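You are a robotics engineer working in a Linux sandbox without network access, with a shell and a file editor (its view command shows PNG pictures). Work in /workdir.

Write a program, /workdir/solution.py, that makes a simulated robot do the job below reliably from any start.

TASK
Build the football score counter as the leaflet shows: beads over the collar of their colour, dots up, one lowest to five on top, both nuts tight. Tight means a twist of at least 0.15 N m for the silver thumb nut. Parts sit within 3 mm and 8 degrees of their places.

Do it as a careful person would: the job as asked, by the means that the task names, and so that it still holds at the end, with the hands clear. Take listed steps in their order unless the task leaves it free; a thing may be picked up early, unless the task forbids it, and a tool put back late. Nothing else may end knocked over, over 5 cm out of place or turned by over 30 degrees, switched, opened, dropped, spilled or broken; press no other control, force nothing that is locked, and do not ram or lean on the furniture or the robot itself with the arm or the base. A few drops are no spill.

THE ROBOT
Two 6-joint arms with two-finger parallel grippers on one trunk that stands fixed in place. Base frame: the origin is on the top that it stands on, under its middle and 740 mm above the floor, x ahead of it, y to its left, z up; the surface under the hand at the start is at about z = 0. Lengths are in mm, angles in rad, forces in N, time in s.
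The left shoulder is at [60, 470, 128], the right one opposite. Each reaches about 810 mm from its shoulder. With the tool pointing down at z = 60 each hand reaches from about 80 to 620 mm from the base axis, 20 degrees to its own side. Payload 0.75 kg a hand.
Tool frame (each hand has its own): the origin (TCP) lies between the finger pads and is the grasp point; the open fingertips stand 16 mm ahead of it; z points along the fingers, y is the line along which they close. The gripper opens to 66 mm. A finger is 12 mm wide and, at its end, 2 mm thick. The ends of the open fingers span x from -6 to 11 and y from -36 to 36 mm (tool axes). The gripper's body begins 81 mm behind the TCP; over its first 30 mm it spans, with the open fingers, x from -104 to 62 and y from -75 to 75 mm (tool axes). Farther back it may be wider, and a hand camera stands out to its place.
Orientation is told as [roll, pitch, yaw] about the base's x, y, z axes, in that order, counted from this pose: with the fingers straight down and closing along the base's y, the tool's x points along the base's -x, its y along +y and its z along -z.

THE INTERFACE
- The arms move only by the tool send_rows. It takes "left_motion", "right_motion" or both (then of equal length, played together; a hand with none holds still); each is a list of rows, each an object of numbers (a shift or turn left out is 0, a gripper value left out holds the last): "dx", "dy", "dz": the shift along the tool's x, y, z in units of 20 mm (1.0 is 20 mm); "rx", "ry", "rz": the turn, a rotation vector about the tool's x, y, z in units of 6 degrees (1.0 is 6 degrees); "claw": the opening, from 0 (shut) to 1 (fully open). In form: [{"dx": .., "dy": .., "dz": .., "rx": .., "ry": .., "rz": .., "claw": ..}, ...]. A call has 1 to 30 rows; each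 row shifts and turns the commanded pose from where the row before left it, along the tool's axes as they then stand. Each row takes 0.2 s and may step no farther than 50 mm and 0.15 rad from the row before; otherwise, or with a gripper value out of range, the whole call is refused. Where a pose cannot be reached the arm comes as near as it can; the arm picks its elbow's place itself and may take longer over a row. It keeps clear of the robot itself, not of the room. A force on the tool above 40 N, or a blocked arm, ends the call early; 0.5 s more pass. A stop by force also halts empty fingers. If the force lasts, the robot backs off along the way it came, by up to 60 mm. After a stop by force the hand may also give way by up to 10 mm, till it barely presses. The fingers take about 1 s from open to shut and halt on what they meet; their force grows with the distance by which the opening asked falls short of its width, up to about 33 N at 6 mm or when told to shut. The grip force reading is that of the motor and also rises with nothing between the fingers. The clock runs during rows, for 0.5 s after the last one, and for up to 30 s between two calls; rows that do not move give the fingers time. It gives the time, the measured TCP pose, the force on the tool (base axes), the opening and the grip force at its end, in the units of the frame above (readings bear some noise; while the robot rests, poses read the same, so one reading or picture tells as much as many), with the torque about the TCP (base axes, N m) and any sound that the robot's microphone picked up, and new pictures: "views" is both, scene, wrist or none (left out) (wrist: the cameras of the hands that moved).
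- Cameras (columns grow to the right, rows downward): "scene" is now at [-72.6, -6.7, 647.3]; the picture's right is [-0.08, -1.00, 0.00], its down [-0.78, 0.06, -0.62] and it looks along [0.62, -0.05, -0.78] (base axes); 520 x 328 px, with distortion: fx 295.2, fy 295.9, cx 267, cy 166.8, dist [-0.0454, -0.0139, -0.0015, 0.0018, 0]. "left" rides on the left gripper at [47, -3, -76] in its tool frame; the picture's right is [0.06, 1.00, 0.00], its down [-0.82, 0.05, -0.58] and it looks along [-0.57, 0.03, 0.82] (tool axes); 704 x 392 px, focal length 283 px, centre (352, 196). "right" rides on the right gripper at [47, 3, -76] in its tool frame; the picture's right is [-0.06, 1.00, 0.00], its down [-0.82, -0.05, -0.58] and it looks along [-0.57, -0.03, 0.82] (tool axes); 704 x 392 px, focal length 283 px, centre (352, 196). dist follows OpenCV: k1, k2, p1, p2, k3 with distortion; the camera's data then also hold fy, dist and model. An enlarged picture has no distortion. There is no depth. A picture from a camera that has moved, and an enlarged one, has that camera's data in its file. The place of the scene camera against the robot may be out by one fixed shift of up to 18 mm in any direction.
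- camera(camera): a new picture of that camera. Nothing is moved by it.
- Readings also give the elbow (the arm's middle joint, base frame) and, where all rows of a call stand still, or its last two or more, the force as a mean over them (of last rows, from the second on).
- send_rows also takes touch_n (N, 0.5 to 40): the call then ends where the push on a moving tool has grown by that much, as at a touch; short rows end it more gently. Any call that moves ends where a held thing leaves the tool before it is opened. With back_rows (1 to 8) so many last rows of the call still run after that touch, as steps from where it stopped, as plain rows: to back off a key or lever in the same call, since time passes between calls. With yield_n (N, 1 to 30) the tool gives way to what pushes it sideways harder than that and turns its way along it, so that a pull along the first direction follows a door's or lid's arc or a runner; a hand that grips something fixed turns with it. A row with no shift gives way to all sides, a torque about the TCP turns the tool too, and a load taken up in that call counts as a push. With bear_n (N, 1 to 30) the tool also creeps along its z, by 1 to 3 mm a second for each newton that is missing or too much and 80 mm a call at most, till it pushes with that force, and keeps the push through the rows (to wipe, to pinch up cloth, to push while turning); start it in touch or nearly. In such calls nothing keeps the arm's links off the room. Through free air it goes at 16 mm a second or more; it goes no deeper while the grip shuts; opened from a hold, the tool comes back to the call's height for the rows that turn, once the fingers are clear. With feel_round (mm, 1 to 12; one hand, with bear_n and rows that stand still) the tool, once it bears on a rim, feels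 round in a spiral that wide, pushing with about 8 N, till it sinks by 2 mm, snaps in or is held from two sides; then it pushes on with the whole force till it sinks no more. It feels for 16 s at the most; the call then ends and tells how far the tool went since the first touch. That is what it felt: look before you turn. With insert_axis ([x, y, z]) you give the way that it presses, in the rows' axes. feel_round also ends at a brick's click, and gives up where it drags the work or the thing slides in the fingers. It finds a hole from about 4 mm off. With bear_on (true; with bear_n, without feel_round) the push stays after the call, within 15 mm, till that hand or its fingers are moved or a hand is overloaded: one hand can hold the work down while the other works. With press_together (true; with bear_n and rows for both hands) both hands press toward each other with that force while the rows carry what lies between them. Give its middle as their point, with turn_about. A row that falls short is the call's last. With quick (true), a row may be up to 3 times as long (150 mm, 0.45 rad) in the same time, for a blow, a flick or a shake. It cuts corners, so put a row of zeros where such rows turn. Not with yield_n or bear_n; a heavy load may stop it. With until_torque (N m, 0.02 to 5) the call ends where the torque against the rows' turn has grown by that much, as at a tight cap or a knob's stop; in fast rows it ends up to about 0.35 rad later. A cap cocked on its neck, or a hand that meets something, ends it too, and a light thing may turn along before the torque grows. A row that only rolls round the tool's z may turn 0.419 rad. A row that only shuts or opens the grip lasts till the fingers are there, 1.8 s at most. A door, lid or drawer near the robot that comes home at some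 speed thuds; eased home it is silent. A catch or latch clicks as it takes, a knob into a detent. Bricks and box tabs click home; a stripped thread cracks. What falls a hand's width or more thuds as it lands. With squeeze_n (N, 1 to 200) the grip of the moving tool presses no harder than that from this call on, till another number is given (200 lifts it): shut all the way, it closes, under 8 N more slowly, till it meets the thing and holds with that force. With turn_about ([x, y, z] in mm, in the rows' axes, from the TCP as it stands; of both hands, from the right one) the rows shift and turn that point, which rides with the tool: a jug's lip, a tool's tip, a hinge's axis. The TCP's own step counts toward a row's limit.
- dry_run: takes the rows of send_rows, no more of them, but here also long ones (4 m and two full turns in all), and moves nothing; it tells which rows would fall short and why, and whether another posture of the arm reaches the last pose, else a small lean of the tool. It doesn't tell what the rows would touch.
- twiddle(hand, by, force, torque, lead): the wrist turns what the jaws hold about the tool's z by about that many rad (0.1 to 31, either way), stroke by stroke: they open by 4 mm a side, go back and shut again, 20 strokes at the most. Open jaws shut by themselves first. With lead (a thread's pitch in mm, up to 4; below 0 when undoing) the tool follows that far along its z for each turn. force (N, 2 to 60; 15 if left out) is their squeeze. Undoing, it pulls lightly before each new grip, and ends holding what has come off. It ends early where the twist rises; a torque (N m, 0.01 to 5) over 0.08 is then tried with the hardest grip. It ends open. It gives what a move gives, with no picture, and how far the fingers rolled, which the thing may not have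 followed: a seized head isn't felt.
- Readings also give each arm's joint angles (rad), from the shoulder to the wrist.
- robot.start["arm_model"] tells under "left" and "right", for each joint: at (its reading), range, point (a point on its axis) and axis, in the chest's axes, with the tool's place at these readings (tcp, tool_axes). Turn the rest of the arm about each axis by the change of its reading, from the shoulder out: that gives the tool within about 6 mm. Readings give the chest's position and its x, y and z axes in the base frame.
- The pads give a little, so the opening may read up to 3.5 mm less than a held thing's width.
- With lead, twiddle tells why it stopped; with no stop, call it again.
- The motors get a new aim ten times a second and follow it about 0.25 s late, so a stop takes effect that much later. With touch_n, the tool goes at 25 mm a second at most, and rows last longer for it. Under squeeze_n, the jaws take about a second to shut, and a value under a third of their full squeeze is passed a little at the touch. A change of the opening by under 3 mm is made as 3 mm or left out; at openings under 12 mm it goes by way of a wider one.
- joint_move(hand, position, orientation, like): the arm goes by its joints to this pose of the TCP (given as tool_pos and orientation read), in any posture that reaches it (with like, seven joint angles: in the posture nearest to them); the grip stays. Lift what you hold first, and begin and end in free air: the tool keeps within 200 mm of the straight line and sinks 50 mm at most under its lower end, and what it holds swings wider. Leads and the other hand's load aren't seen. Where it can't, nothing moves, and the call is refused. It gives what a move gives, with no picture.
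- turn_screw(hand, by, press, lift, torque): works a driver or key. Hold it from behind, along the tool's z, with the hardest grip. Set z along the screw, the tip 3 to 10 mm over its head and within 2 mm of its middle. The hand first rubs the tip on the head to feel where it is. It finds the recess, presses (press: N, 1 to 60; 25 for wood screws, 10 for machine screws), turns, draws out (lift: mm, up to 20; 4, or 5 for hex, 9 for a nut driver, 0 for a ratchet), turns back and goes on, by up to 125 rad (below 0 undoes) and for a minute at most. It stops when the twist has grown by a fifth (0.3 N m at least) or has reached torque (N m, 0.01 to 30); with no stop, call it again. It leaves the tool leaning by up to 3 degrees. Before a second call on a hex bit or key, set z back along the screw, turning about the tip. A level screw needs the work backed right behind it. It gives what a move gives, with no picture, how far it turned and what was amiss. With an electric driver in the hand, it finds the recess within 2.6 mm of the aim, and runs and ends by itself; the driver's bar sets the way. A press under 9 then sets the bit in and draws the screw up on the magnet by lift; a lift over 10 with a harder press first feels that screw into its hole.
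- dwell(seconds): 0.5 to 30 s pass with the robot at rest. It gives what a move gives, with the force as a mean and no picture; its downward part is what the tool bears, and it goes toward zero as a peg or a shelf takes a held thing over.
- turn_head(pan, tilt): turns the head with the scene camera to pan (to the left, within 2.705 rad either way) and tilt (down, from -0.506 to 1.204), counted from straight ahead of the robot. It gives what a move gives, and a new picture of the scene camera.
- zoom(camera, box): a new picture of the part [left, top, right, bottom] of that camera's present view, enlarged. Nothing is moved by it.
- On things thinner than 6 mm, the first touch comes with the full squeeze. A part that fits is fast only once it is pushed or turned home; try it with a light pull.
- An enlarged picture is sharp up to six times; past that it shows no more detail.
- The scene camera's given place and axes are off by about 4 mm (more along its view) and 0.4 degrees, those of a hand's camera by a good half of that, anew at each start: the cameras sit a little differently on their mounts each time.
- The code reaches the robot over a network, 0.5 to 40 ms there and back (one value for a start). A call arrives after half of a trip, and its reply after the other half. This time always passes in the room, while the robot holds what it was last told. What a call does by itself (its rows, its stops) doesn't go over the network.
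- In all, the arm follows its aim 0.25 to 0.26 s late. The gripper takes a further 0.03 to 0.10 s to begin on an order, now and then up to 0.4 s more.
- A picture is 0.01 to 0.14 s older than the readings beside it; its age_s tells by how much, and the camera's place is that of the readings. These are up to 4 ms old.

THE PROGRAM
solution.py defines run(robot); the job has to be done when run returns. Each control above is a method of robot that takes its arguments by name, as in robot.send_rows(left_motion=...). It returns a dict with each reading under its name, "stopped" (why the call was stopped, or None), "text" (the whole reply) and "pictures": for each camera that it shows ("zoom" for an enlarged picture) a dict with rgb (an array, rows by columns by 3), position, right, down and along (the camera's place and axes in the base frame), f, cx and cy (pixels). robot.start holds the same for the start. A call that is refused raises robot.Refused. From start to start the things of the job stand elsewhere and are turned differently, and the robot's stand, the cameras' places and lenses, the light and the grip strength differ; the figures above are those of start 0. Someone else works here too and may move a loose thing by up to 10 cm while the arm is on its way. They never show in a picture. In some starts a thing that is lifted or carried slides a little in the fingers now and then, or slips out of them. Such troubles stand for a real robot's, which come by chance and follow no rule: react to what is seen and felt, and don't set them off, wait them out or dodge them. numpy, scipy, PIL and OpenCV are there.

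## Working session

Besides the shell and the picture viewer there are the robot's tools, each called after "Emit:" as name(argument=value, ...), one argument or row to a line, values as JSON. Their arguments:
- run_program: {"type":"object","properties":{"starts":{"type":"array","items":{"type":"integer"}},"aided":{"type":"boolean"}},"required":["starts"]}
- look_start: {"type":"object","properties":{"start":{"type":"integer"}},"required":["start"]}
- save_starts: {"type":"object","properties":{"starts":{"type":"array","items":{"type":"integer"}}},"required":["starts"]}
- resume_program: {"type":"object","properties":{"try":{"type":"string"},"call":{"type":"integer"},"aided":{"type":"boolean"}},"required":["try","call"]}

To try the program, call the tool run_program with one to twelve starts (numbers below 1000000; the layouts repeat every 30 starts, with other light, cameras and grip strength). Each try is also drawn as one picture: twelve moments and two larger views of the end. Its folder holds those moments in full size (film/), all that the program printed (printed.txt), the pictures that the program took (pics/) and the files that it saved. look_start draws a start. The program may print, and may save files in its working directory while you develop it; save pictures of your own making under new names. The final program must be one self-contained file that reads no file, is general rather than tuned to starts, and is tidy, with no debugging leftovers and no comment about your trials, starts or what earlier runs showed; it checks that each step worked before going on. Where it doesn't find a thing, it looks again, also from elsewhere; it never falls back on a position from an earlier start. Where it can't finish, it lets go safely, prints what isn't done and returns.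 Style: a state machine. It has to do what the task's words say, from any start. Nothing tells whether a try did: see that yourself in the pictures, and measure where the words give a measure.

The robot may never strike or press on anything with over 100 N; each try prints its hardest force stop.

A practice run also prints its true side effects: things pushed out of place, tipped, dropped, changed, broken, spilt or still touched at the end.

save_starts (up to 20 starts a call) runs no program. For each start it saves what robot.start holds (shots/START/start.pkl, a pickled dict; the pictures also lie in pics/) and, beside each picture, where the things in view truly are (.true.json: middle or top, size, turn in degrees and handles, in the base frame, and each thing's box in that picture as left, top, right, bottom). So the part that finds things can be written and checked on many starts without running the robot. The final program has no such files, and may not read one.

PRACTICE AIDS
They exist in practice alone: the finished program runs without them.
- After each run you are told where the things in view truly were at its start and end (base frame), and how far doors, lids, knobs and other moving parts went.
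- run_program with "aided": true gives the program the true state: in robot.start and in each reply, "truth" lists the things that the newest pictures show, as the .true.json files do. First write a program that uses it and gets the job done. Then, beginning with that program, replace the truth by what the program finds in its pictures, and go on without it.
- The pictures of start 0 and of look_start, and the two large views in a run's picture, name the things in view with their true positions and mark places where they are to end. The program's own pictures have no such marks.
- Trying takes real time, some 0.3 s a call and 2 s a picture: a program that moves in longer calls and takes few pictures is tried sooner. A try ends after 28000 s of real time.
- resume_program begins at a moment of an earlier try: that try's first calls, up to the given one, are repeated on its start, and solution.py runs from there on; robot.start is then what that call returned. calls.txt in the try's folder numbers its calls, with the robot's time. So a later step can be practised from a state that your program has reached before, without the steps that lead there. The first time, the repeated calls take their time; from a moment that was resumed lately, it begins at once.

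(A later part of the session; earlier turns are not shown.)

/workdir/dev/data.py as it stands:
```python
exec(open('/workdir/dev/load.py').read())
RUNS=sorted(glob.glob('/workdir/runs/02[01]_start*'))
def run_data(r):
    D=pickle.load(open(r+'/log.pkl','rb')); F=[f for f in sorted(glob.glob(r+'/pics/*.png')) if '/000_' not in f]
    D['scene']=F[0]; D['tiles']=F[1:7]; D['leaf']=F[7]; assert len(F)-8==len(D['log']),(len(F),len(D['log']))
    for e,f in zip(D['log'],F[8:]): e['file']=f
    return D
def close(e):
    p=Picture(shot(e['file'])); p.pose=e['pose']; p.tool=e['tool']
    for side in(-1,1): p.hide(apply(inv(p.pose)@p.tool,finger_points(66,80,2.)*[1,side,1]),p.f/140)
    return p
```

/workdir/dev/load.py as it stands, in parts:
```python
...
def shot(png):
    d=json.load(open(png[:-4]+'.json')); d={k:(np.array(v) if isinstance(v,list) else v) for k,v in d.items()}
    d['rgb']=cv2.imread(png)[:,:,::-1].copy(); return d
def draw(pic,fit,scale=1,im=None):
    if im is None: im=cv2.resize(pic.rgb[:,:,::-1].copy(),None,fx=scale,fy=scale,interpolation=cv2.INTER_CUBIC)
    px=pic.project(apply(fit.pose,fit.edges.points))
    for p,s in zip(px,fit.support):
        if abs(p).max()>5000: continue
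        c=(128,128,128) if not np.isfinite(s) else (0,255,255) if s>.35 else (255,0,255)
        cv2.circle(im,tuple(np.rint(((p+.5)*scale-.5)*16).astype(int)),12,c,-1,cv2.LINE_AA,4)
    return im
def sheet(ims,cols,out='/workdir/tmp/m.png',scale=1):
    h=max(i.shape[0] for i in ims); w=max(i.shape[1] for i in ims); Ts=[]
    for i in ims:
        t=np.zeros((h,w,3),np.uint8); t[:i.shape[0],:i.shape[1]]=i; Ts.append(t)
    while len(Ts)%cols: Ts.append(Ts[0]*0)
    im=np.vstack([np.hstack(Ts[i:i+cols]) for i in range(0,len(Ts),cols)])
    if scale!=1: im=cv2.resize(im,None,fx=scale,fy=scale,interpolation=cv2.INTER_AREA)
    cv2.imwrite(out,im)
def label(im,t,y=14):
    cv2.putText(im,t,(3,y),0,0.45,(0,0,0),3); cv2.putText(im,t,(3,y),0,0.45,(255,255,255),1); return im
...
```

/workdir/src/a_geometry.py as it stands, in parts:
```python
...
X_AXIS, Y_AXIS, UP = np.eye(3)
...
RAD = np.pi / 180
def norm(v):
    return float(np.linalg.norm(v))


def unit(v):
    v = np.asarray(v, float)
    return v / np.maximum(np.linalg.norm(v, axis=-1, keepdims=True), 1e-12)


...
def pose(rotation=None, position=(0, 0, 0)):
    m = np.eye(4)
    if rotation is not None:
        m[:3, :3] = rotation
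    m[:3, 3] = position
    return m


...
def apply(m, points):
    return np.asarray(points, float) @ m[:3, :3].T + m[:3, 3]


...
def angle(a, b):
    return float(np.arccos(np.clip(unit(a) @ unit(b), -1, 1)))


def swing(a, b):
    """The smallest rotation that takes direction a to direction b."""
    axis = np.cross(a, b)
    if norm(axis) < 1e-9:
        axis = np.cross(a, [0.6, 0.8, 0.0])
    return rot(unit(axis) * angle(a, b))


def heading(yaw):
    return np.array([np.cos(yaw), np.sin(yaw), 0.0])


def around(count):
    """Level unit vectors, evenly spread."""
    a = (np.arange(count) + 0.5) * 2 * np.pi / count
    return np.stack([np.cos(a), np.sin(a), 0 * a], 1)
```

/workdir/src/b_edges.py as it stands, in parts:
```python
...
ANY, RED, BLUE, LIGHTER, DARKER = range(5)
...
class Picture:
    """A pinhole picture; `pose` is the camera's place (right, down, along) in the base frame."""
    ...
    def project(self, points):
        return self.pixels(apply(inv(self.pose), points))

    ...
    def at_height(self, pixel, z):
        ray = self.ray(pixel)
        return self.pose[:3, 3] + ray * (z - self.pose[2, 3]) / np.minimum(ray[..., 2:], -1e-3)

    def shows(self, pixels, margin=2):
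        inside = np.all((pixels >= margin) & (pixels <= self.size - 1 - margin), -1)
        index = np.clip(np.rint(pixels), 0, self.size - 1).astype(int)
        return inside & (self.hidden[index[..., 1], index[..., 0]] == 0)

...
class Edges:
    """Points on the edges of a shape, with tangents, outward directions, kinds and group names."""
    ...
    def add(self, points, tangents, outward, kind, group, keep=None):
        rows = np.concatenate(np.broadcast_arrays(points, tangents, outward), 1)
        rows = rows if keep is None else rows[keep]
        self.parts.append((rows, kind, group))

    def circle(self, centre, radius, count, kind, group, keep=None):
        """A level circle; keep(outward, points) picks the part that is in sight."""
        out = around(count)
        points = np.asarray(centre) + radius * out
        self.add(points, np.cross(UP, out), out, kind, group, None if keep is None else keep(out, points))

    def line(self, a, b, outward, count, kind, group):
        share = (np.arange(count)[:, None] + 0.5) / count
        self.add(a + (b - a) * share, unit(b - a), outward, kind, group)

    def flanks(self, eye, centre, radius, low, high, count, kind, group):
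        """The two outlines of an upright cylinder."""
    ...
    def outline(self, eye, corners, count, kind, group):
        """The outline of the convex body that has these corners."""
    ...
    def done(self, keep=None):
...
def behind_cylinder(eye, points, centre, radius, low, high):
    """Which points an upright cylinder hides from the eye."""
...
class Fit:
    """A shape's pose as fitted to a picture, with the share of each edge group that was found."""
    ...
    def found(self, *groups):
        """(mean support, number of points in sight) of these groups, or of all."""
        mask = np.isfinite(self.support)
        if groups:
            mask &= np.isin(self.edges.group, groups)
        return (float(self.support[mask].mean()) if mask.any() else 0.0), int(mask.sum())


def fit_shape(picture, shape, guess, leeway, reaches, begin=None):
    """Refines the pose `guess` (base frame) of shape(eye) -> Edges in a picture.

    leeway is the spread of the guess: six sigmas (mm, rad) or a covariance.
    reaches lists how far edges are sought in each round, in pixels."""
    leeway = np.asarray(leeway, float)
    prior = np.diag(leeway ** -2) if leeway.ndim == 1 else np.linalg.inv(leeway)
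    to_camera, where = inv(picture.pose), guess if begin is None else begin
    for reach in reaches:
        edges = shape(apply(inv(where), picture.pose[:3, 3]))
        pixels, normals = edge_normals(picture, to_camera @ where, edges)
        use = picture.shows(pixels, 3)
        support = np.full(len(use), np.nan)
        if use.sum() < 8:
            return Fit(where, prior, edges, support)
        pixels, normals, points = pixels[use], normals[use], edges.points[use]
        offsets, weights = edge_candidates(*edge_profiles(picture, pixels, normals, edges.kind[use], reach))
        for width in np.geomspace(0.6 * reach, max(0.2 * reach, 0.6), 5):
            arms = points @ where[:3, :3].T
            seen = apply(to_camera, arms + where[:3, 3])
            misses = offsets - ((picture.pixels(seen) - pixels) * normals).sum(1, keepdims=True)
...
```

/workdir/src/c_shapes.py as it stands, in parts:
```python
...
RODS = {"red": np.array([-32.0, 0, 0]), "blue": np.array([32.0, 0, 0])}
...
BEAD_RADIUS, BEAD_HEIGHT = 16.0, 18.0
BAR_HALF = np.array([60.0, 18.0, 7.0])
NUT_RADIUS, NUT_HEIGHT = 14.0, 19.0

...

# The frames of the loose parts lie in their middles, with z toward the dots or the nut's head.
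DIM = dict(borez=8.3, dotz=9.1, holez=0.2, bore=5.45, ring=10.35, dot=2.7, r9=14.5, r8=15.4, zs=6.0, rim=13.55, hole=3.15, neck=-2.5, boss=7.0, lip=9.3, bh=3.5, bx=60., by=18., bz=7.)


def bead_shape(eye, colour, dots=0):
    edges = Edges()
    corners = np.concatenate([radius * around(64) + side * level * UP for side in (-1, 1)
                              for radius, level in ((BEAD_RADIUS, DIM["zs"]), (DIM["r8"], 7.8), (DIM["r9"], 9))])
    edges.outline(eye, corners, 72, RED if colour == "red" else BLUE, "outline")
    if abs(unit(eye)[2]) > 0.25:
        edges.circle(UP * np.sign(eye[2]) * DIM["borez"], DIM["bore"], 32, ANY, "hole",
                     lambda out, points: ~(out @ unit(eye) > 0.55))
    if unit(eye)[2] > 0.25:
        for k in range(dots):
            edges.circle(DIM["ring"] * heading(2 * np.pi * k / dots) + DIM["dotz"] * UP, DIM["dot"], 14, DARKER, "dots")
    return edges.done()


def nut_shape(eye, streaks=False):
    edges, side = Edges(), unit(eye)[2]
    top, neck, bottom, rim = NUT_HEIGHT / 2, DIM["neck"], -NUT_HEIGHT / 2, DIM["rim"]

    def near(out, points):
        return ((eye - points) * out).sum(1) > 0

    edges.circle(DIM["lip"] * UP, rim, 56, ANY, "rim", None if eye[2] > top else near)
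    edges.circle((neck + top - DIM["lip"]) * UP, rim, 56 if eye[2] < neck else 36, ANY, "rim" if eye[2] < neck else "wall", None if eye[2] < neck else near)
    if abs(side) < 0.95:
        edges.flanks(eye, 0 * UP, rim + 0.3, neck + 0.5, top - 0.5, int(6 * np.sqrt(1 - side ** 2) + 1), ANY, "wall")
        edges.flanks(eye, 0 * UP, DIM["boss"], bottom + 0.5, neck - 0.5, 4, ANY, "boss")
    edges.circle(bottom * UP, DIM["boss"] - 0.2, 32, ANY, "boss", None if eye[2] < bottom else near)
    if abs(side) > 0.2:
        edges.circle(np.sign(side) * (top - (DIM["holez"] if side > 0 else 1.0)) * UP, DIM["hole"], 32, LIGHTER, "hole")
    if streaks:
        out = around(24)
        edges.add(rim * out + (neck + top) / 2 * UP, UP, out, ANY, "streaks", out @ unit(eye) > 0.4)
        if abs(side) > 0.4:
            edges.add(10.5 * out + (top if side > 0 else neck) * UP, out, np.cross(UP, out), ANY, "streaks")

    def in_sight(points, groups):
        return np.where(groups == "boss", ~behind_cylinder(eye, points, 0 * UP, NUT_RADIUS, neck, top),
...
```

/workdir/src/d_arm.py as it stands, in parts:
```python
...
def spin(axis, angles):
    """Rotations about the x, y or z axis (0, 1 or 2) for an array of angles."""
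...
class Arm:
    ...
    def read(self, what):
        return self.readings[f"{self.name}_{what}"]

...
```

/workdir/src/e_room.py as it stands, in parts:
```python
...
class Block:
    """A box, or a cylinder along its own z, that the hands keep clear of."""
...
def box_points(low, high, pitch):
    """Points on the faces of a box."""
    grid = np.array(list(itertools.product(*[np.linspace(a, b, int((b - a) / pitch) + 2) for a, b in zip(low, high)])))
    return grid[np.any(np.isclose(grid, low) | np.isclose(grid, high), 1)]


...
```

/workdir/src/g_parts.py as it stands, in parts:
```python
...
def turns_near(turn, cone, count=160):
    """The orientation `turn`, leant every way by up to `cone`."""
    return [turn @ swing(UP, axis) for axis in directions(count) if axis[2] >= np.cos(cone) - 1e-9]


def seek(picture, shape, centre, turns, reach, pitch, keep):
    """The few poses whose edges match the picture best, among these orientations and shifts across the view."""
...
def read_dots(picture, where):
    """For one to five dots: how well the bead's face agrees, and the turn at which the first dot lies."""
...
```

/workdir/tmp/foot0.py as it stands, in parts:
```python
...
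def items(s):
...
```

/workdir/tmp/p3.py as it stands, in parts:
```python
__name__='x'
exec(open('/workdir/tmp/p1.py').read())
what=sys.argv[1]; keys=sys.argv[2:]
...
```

View /workdir/tmp/m.png

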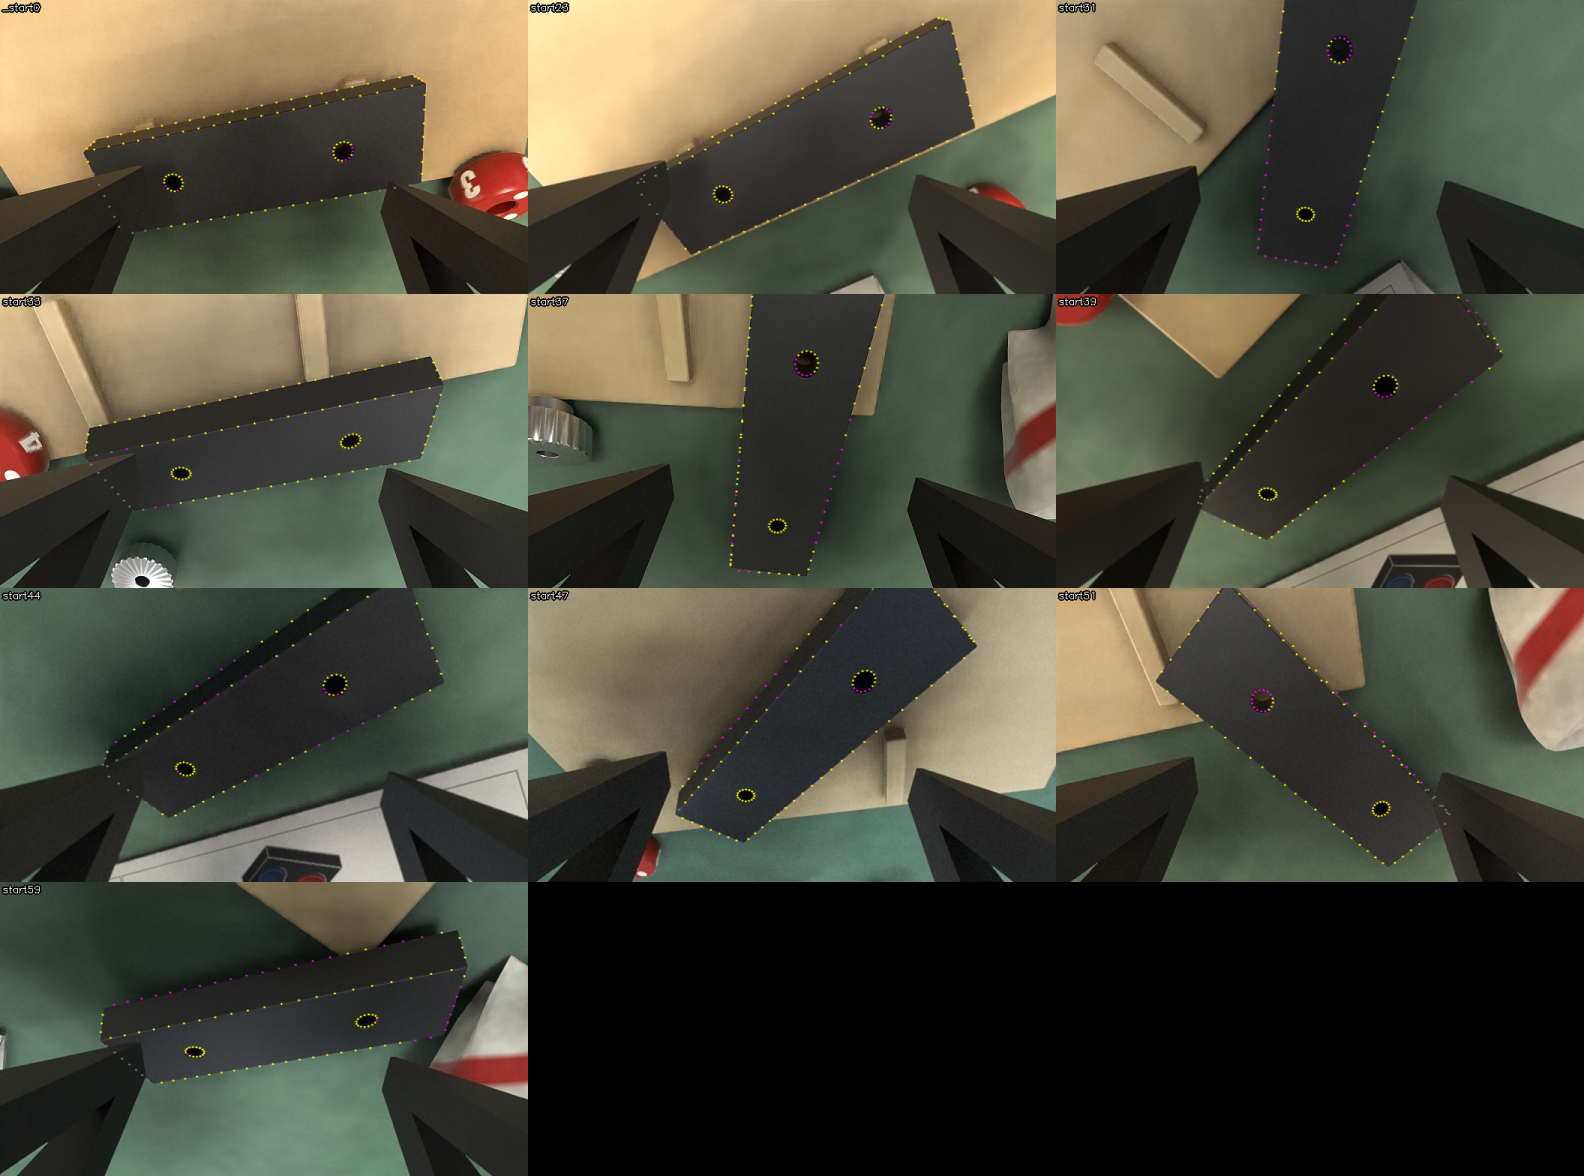

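```bash
cd /workdir && python - <<'E'
p='src/c_shapes.py'; s=open(p).read()
s=s[:s.index('# The frames of the loose parts')]+'''# The frames of the loose parts lie in their middles, with z toward the dots or the nut's head.
BEAD_CORNERS = np.concatenate([radius * around(64) + side * level * UP for side in (-1, 1)
                               for radius, level in ((BEAD_RADIUS, 7.0), (15.52, 7.8), (14.6, 9.0))])
BORE_RADIUS, DOT_RING, DOT_RADIUS = 5.63, 10.53, 2.73
DIM = dict(core=13.5, rib=0.6, hole=3.3, holez=9.0, neck=-2.8, boss=7.1, lip=9.3, ribz=9.0, flank=0.28)


def bead_shape(eye, colour, dots=0):
    edges, side = Edges(), unit(eye)[2]
    edges.outline(eye, BEAD_CORNERS, 72, RED if colour == "red" else BLUE, "outline")
    if abs(side) > 0.25:
        edges.circle(np.sign(side) * 8.35 * UP, BORE_RADIUS, 32, ANY, "hole", lambda out, _: out @ unit(eye) < 0.55)
    for k in range(dots if side > 0.25 else 0):
        edges.circle(DOT_RING * heading(2 * np.pi * k / dots) + 9.23 * UP, DOT_RADIUS, 14, DARKER, "dots")
    return edges.done()


def nut_shape(eye, ribs=False):
    """Edges of a nut: with `ribs` exact, else smooth and with the streaks that the ribs mirror."""
    edges, side = Edges(), unit(eye)[2]
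    top, neck, bottom, boss = NUT_HEIGHT / 2, DIM["neck"], -NUT_HEIGHT / 2, DIM["boss"]
    core, rib = DIM["core"], DIM["rib"]
    for level, way in ((top, 1), (neck, -1)):
        facing = way * (eye[2] - level) > 0
        marks = ((0, core + rib, 0), (0.5, core, 0), (DIM["flank"], core + rib / 2, -0.6), (-DIM["flank"], core + rib / 2, 0.6))
        for phase, radius, slope in marks if ribs else ((0, core + rib / 3, 0), (0.5, core + rib / 3, 0)):
            out = around(24) @ spin(2, (phase - 0.5) * np.pi / 12).T
            points = radius * out + (level - way * (top - (DIM["lip"] if phase == 0.5 else DIM["ribz"]))) * UP
            edges.add(points, unit(np.cross(UP, out) + slope * out), out, ANY, "rim" if facing else "wall",
                      None if facing else ((eye - points) * out).sum(1) > 0)
    if abs(side) < 0.95:
        edges.flanks(eye, 0 * UP, core + 0.8 * rib, neck + 0.5, top - 0.5, int(7 - 5 * side ** 2), ANY, "wall")
        edges.flanks(eye, 0 * UP, boss, bottom + 0.5, neck - 0.5, 4, ANY, "boss")
    edges.circle(bottom * UP, boss - 0.2, 32, ANY, "boss",
                 lambda out, points: (eye[2] < bottom) | (((eye - points) * out).sum(1) > 0))
    if abs(side) > 0.2:
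        edges.circle((DIM["holez"] if side > 0 else bottom + 1) * UP, DIM["hole"], 32, LIGHTER, "hole")
    if not ribs:
        out = around(24)
        edges.add(core * out + (neck + top) / 2 * UP, UP, out, ANY, "streaks", out @ unit(eye) > 0.4)
        if abs(side) > 0.4:
            edges.add(10.5 * out + (top if side > 0 else neck) * UP, out, np.cross(UP, out), ANY, "streaks")

    def in_sight(points, groups):
        return np.where(groups == "boss", ~behind_cylinder(eye, points, 0 * UP, NUT_RADIUS, neck, top),
                        (groups == "hole") | ~behind_cylinder(eye, points, 0 * UP, boss, bottom, neck))

    return edges.done(in_sight)


def bar_shape(eye):
    edges, half = Edges(), BAR_HALF - 0.22
    for axis, a, b in itertools.product(range(3), (-1, 1), (-1, 1)):
        along, first, second = np.roll(np.eye(3), -axis, 0) * [[1], [a], [b]]
        middle = (first + second) * half
        facing = [(eye - middle) @ normal > 0 for normal in (first, second)]
        if any(facing):
            edges.line(middle - along * (half - 1.5), middle + along * (half - 1.5), second if facing[0] else first,
                       int(half[axis] / 3) + 1, ANY, "crease" if all(facing) else "outline")
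    for rod in RODS.values() if abs(unit(eye)[2]) > 0.3 else ():
        edges.circle(rod + np.sign(eye[2]) * 6.5 * UP, 3.7, 16, LIGHTER, "hole")
    return edges.done()
'''
open(p,'w').write(s)
p='src/g_parts.py'; s=open(p).read(); s=s.replace('DIM["ring"]','DOT_RING'); open(p,'w').write(s)
p='src/b_edges.py'; s=open(p).read()
s=s.replace('''        use = picture.shows(pixels, 3)
''','''        use = picture.shows(pixels, 3) & (edges.group != "streaks")
'''); open(p,'w').write(s)
E
cat > tmp/p4.py <<'E'
__name__='x'
exec(open('/workdir/tmp/p1.py').read())
keys=sys.argv[1:]
L=pickle.load(open(f'/workdir/tmp/fit_nut_close.pkl','rb')); TT={r:run_data(r)['T'] for r in RUNS}
S=[]; sh=functools.partial(nut_shape,ribs=True)
for r,e,P,n in L:
    t=TT[r][e['name']]; flat=t['tilt']==0; pic=close(e); lee=[6,6,6,.3,.3,.3]
    if flat:
        top=apply(P,9.5*UP); z=19+8*(t['centre'][2]>13); top=pic.at_height(pic.project(top),z)
        P=pose(swing(P[:3,2]*np.sign(P[2,2]),UP)@P[:3,:3],top-9.5*UP); lee=[6,6,.15,.008,.008,.3]
    F=[fit_shape(pic,sh,P@pose(spin(2,a*RAD)),lee,[5,3,3]) for a in(0,3.75,7.5,11.25)]; f=max(F,key=lambda f:f.found()[0])
    S.append((pic,sh,pose(P[:3,:3]@spin(2,(0,3.75,7.5,11.25)[F.index(f)]*RAD),P[:3,3]),lee,f.pose))
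def cost(): return np.mean([fit_shape(p,sh,P,lee,[3],b).found()[0] for p,sh,P,lee,b in S])
for it in range(4):
    for k in keys:
        v=DIM[k]; h=(.04 if k=='flank' else .15); c=[]
        for d in(-h,0,h): DIM[k]=v+d; c.append(cost())
        cur=c[0]-2*c[1]+c[2]; DIM[k]=round(v+h*(np.clip(.5*(c[0]-c[2])/cur,-2,2) if cur<0 else np.sign(c[2]-c[0])),2)
    print({k:float(DIM[k]) for k in keys},round(cost(),3))
    S=[(p,sh,P,lee,fit_shape(p,sh,P,lee,[3,3],b).pose) for p,sh,P,lee,b in S]
E=[];ims=[]
for p,sh,P,lee,b in S:
    f=fit_shape(p,sh,b,[6,6,6,.3,.3,.3],[3,3])
    if lee[3]<.1: E.append(np.r_[(f.pose[:3,2]*np.sign(f.pose[2,2]))@p.pose[:3,:2]/RAD-UP@p.pose[:3,:2]/RAD,(f.pose[2,3]+2.5)%8-4])
    im=draw(p,f,2); c=(p.project(b[:3,3])*2).astype(int); ims.append(im[max(c[1]-230,0):c[1]+230,c[0]-230:c[0]+230])
print(np.mean(E,0),np.std(E,0)); sheet(ims[5:13],4,scale=.85)
E
python tmp/p4.py core rib hole holez neck boss lip ribz flank
```

```text
{'core': 13.64, 'rib': 0.64, 'hole': 3.38, 'holez': 9.13, 'neck': -2.68, 'boss': 7.31, 'lip': 9.38, 'ribz': 8.97, 'flank': 0.26} 0.707
{'core': 13.65, 'rib': 0.67, 'hole': 3.37, 'holez': 9.14, 'neck': -2.7, 'boss': 7.33, 'lip': 9.36, 'ribz': 8.96, 'flank': 0.25} 0.707
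{'core': 13.64, 'rib': 0.69, 'hole': 3.37, 'holez': 9.13, 'neck': -2.74, 'boss': 7.32, 'lip': 9.35, 'ribz': 8.95, 'flank': 0.25} 0.708
{'core': 13.63, 'rib': 0.7, 'hole': 3.37, 'holez': 9.12, 'neck': -2.76, 'boss': 7.34, 'lip': 9.35, 'ribz': 8.94, 'flank': 0.25} 0.707
[-0.28  0.08 -0.06] [0.74 0.84 0.36]
```

View /workdir/tmp/m.png

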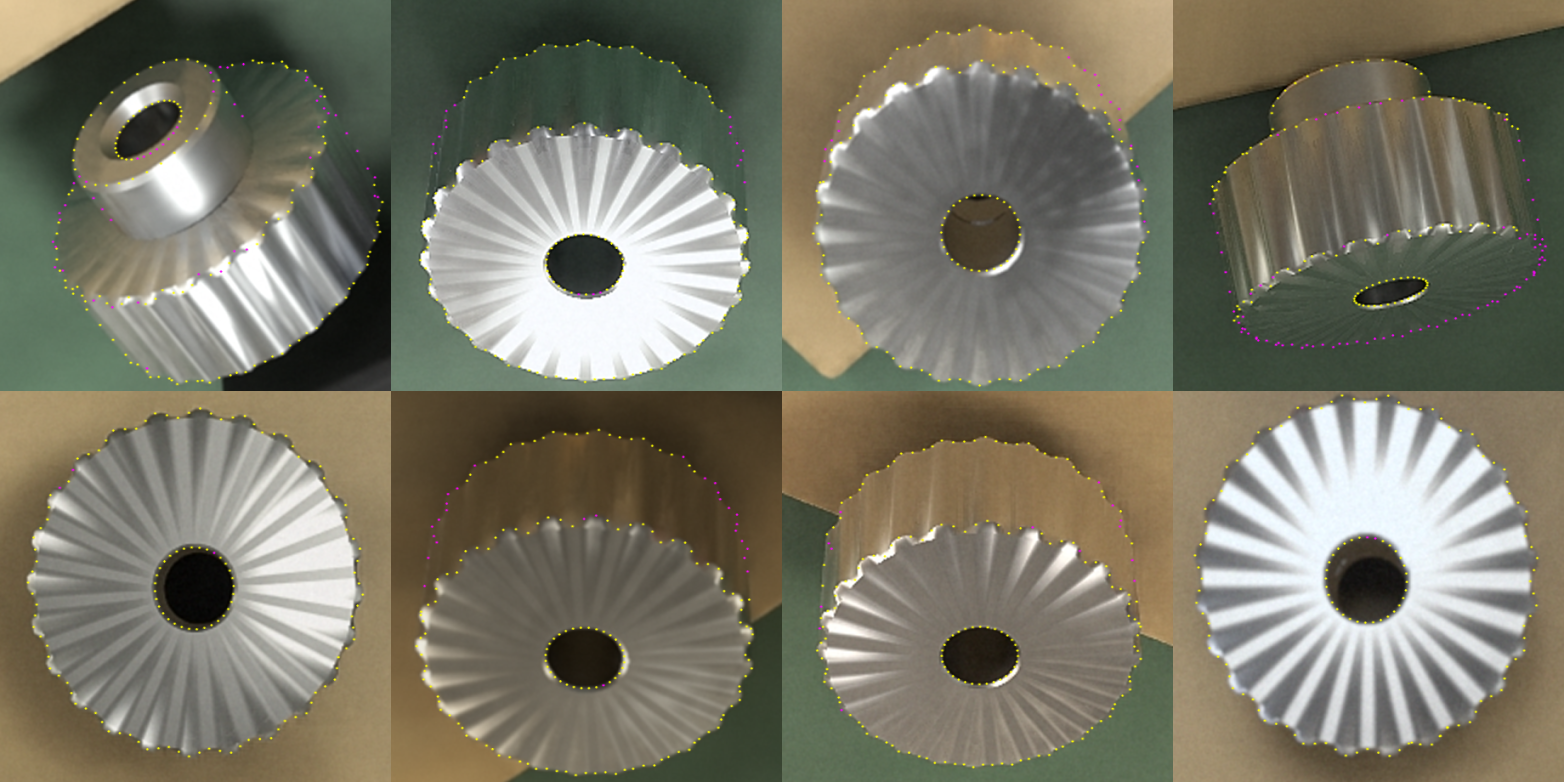

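```bash
cd /workdir && python - <<'E'
p='src/c_shapes.py'; s=open(p).read()
s=s.replace('DIM = dict(core=13.5, rib=0.6, hole=3.3, holez=9.0, neck=-2.8, boss=7.1, lip=9.3, ribz=9.0, flank=0.28)\n','NUT_CORE, NUT_RIB, NUT_NECK, BOSS_RADIUS = 13.63, 0.7, -2.76, 7.33\n')
s=s.replace('''    top, neck, bottom, boss = NUT_HEIGHT / 2, DIM["neck"], -NUT_HEIGHT / 2, DIM["boss"]
    core, rib = DIM["core"], DIM["rib"]
    for level, way in ((top, 1), (neck, -1)):
        facing = way * (eye[2] - level) > 0
        marks = ((0, core + rib, 0), (0.5, core, 0), (DIM["flank"], core + rib / 2, -0.6), (-DIM["flank"], core + rib / 2, 0.6))
        for phase, radius, slope in marks if ribs else ((0, core + rib / 3, 0), (0.5, core + rib / 3, 0)):
            out = around(24) @ spin(2, (phase - 0.5) * np.pi / 12).T
            points = radius * out + (level - way * (top - (DIM["lip"] if phase == 0.5 else DIM["ribz"]))) * UP
''','''    top, neck, bottom, boss, core = NUT_HEIGHT / 2, NUT_NECK, -NUT_HEIGHT / 2, BOSS_RADIUS, NUT_CORE
    marks = [(0, 1, 0), (0.25, 0.5, -0.6), (0.5, 0, 0), (0.75, 0.5, 0.6)] if ribs else [(0, 0.3, 0), (0.5, 0.3, 0)]
    for level, way in ((top, 1), (neck, -1)):
        facing = way * (eye[2] - level) > 0
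        for phase, height, slope in marks:
            out = around(24) @ spin(2, (phase - 0.5) * np.pi / 12).T
            points = (core + height * NUT_RIB) * out + (level - way * (0.55 if height else 0.15)) * UP
''')
s=s.replace('core + 0.8 * rib','core + 0.8 * NUT_RIB').replace('(DIM["holez"] if side > 0 else bottom + 1) * UP, DIM["hole"]','(top - 0.4 if side > 0 else bottom + 1) * UP, 3.37')
s=s.replace('NUT_RADIUS, NUT_HEIGHT = 14.0, 19.0','NUT_RADIUS, NUT_HEIGHT = 14.3, 19.0')
assert 'DIM' not in s
open(p,'w').write(s)
p='src/g_parts.py'; s=open(p).read()
s+='''

class Part:
    """A loose part. Its kind is "red" or "blue" (a bead), "nut" or "bar"."""

    def __init__(self, kind, where, dots=0):
        self.kind, self.pose, self.dots = kind, where, dots
        self.round = kind != "bar"
        self.half = {"bar": BAR_HALF, "nut": np.array([NUT_RADIUS, NUT_RADIUS, NUT_HEIGHT / 2])}.get(
            kind, np.array([BEAD_RADIUS, BEAD_RADIUS, BEAD_HEIGHT / 2]))
        self.width = 2 * self.half[1]

    def __str__(self):
        return {"bar": "the end bar", "nut": "a thumb nut"}.get(self.kind, f"the {self.kind} bead {self.dots}")

    @property
    def centre(self):
        return self.pose[:3, 3]

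    def block(self):
        return Block(self.pose, self.half, self.round)

    def points(self):
        """Points on its surface, in its own frame."""
        if not self.round:
            return box_points(-self.half, self.half, 8)
        rings = [(NUT_RADIUS, self.half[2]), (NUT_RADIUS, NUT_NECK), (BOSS_RADIUS, -self.half[2])]
        rings = rings if self.kind == "nut" else [(BEAD_RADIUS - 0.5, z * self.half[2]) for z in (-1, 1)]
        return np.concatenate([radius * around(16) + level * UP for radius, level in rings])

    def shape(self, eye):
        if self.kind in RODS:
            return bead_shape(eye, self.kind)
        return nut_shape(eye) if self.round else bar_shape(eye)

    def locate(self, picture, guess, reach, cone):
        """Fits the part in a picture, within `reach` mm and a turn by `cone` of a guessed pose."""
        scale = picture.f / norm(guess[:3, 3] - picture.pose[:3, 3])
        turns = turns_near(guess[:3, :3], cone)
        if not self.round:
            yaws = np.arange(-min(cone, 90 * RAD), min(cone, 90 * RAD) + 1e-6, 5 * RAD)
            turns = [turn @ spin(2, yaw) for yaw in yaws for turn in turns_near(guess[:3, :3], min(cone, 0.6), 60)]
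        leeway, near = [8, 8, 8, 0.3, 0.3, 0.3], max(3.0, 0.5 * scale)
        pitch = max(1.0 if self.round else 2.0, reach / 16)
        fits = [fit_shape(picture, self.shape, start, leeway, [max(2 * pitch * scale, 4), max(scale, 3), near])
                for start in seek(picture, self.shape, guess[:3, 3], turns, reach, pitch, 6)]
        fit = max(fits, key=Fit.quality)
        if self.kind in RODS:
            agreement, angles = read_dots(picture, fit.pose)
            count = int(agreement.argmax()) + 1
            dots = count if agreement.max() > 0.7 else 0
            fit = fit_shape(picture, functools.partial(bead_shape, colour=self.kind, dots=dots),
                            fit.pose @ pose(spin(2, angles[count - 1])), leeway, [2 * near, near, 3])
            fit.dots = read_dots(picture, fit.pose)[0]
        elif self.round and scale > 4:
            fit = max((fit_shape(picture, functools.partial(nut_shape, ribs=True), fit.pose @ pose(spin(2, a * RAD)),
                                 leeway, [1.5 * near, 3, 3]) for a in np.arange(0, 15, 3.75)), key=Fit.quality)
        elif not self.round:
            fit = fit_shape(picture, self.shape, fit.pose, leeway, [3])
        return fit
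'''
open(p,'w').write(s)
p='src/b_edges.py'; s=open(p).read()
s=s.replace('''        return (float(self.support[mask].mean()) if mask.any() else 0.0), int(mask.sum())
''','''        return (float(self.support[mask].mean()) if mask.any() else 0.0), int(mask.sum())

    def quality(self):
        """The mean support, lessened where few points are in sight."""
        support, count = self.found()
        return support * count / (count + 10)
''')
open(p,'w').write(s)
E
cat > tmp/p1.py <<'E'
exec(open('/workdir/dev/data.py').read())
import time
def kind_of(n): return n.split()[0] if 'number' in n else 'nut' if 'nut' in n else 'bar'
if __name__=='__main__':
  ims=[]; Q={}
  for r in RUNS:
    D=run_data(r)
    for e in D['log']:
        if e['kind']==sys.argv[1] and 'foot' not in e['name']:
            pic=close(e) if e['kind']=='close' else Picture(shot(e['file'])); t=D['T'][e['name']]; c=np.array(t['centre']); t0=time.time(); k=kind_of(e['name'])
            f=Part(k,None).locate(pic,pose(None,c),16,np.pi if k in('nut','bar') else 50*RAD); tilt=angle(f.pose[:3,2],UP)/RAD
            ag=getattr(f,'dots',None); Q.setdefault(k,[]).append((f.quality(),f.found('hole')[0],tilt-t['tilt'],f.pose[2,3]-c[2],time.time()-t0,0 if ag is None else ag.max()))
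            ok=abs(tilt-t['tilt'])<5 and (ag is None or (['one','two','three','four','five'][ag.argmax()] in e['name'] and ag.max()>.8))
            if not ok:
                print(r[-7:],e['name'][:16],'d',f.pose[:3,3]-c,'tilt %.0f/%d'%(tilt,t['tilt']),'q %.2f hole %.2f'%(f.quality(),f.found('hole')[0]),ag)
                p=pic.project(f.pose[:3,3]); z=1 if e['kind']=='close' else 3; im=np.pad(draw(pic,f,z),((200,200),(200,200),(0,0))); p=(p*z+200).astype(int)
                ims.append(label(im[p[1]-170:p[1]+170,p[0]-170:p[0]+170].copy(),r[-7:]))
  for k,v in Q.items(): print(k,'mean',np.mean(v,0),'sd',np.std(v,0),'min',np.min(v,0))
  if ims: sheet(ims[:20],5,f'/workdir/tmp/m_{sys.argv[1]}.png',.8)
E
python tmp/p1.py close > tmp/o1.txt & python tmp/p1.py scene; wait; cat tmp/o1.txt
```

```text
start23 blue number one  d [ 12.75  -4.72 -19.45] tilt 6/0 q 0.73 hole 0.93 [0.99 0.67 0.5  0.41 0.34]
start39 red number two b d [ 0.02 16.24 13.95] tilt 63/25 q 0.51 hole 0.39 [0.74 0.62 0.61 0.39 0.42]
start39 red number three d [ 1.15 15.63  9.81] tilt 30/0 q 0.37 hole 0.50 [0.36 0.29 0.3  0.28 0.23]
start39 counter end bar d [ 3.84  6.41 12.27] tilt 41/0 q 0.50 hole 0.00 None
start39 silver thumb nut d [ 2.88 13.14 10.88] tilt 21/0 q 0.40 hole 0.68 None
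red mean [ 0.81  0.95  1.94 -1.07  0.28  0.97] sd [0.08 0.11 6.62 5.47 0.02 0.09] min [ 0.37  0.39 -1.78 -9.85  0.24  0.36]
blue mean [ 0.8   0.94  0.75 -1.43  0.28  0.99] sd [0.03 0.02 0.97 5.61 0.01 0.  ] min [  0.73   0.88  -1.36 -19.45   0.25   0.98]
bar mean [0.68 0.75 4.52 3.79 0.68 0.  ] sd [ 0.1   0.28 12.03  6.99  0.03  0.  ] min [ 0.5   0.   -0.53 -7.25  0.65  0.  ]
nut mean [0.73 0.79 1.23 4.97 1.87 0.  ] sd [0.1  0.34 4.71 3.69 0.08 0.  ] min [ 0.4   0.   -2.73 -1.17  1.74  0.  ]
start23 red number one b d [ 3.02  0.58 -0.4 ] tilt 1/0 q 0.89 hole 0.97 [0.66 0.61 0.61 0.59 0.57]
start37 red number one b d [ 3.46  0.39 -0.55] tilt 0/0 q 0.89 hole 0.97 [0.78 0.6  0.57 0.53 0.5 ]
start37 silver thumb nut d [ 3.13  1.16 -0.58] tilt 5/0 q 0.71 hole 0.67 None
red mean [ 0.84  0.94  0.42 -0.08  0.31  0.95] sd [0.07 0.04 0.64 0.51 0.02 0.06] min [ 0.59  0.8  -0.3  -1.72  0.26  0.66]
bar mean [0.65 0.69 0.37 0.63 0.65 0.  ] sd [0.07 0.07 0.85 0.71 0.05 0.  ] min [ 0.56  0.53 -0.8  -0.37  0.55  0.  ]
nut mean [ 0.67  0.8   0.57 -0.28  1.99  0.  ] sd [0.08 0.2  1.39 0.7  0.09 0.  ] min [ 0.44  0.   -0.89 -1.43  1.81  0.  ]
blue mean [0.77 0.93 0.69 0.01 0.31 0.98] sd [0.08 0.03 0.75 0.68 0.02 0.02] min [ 0.58  0.86 -0.27 -2.1   0.27  0.86]
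```

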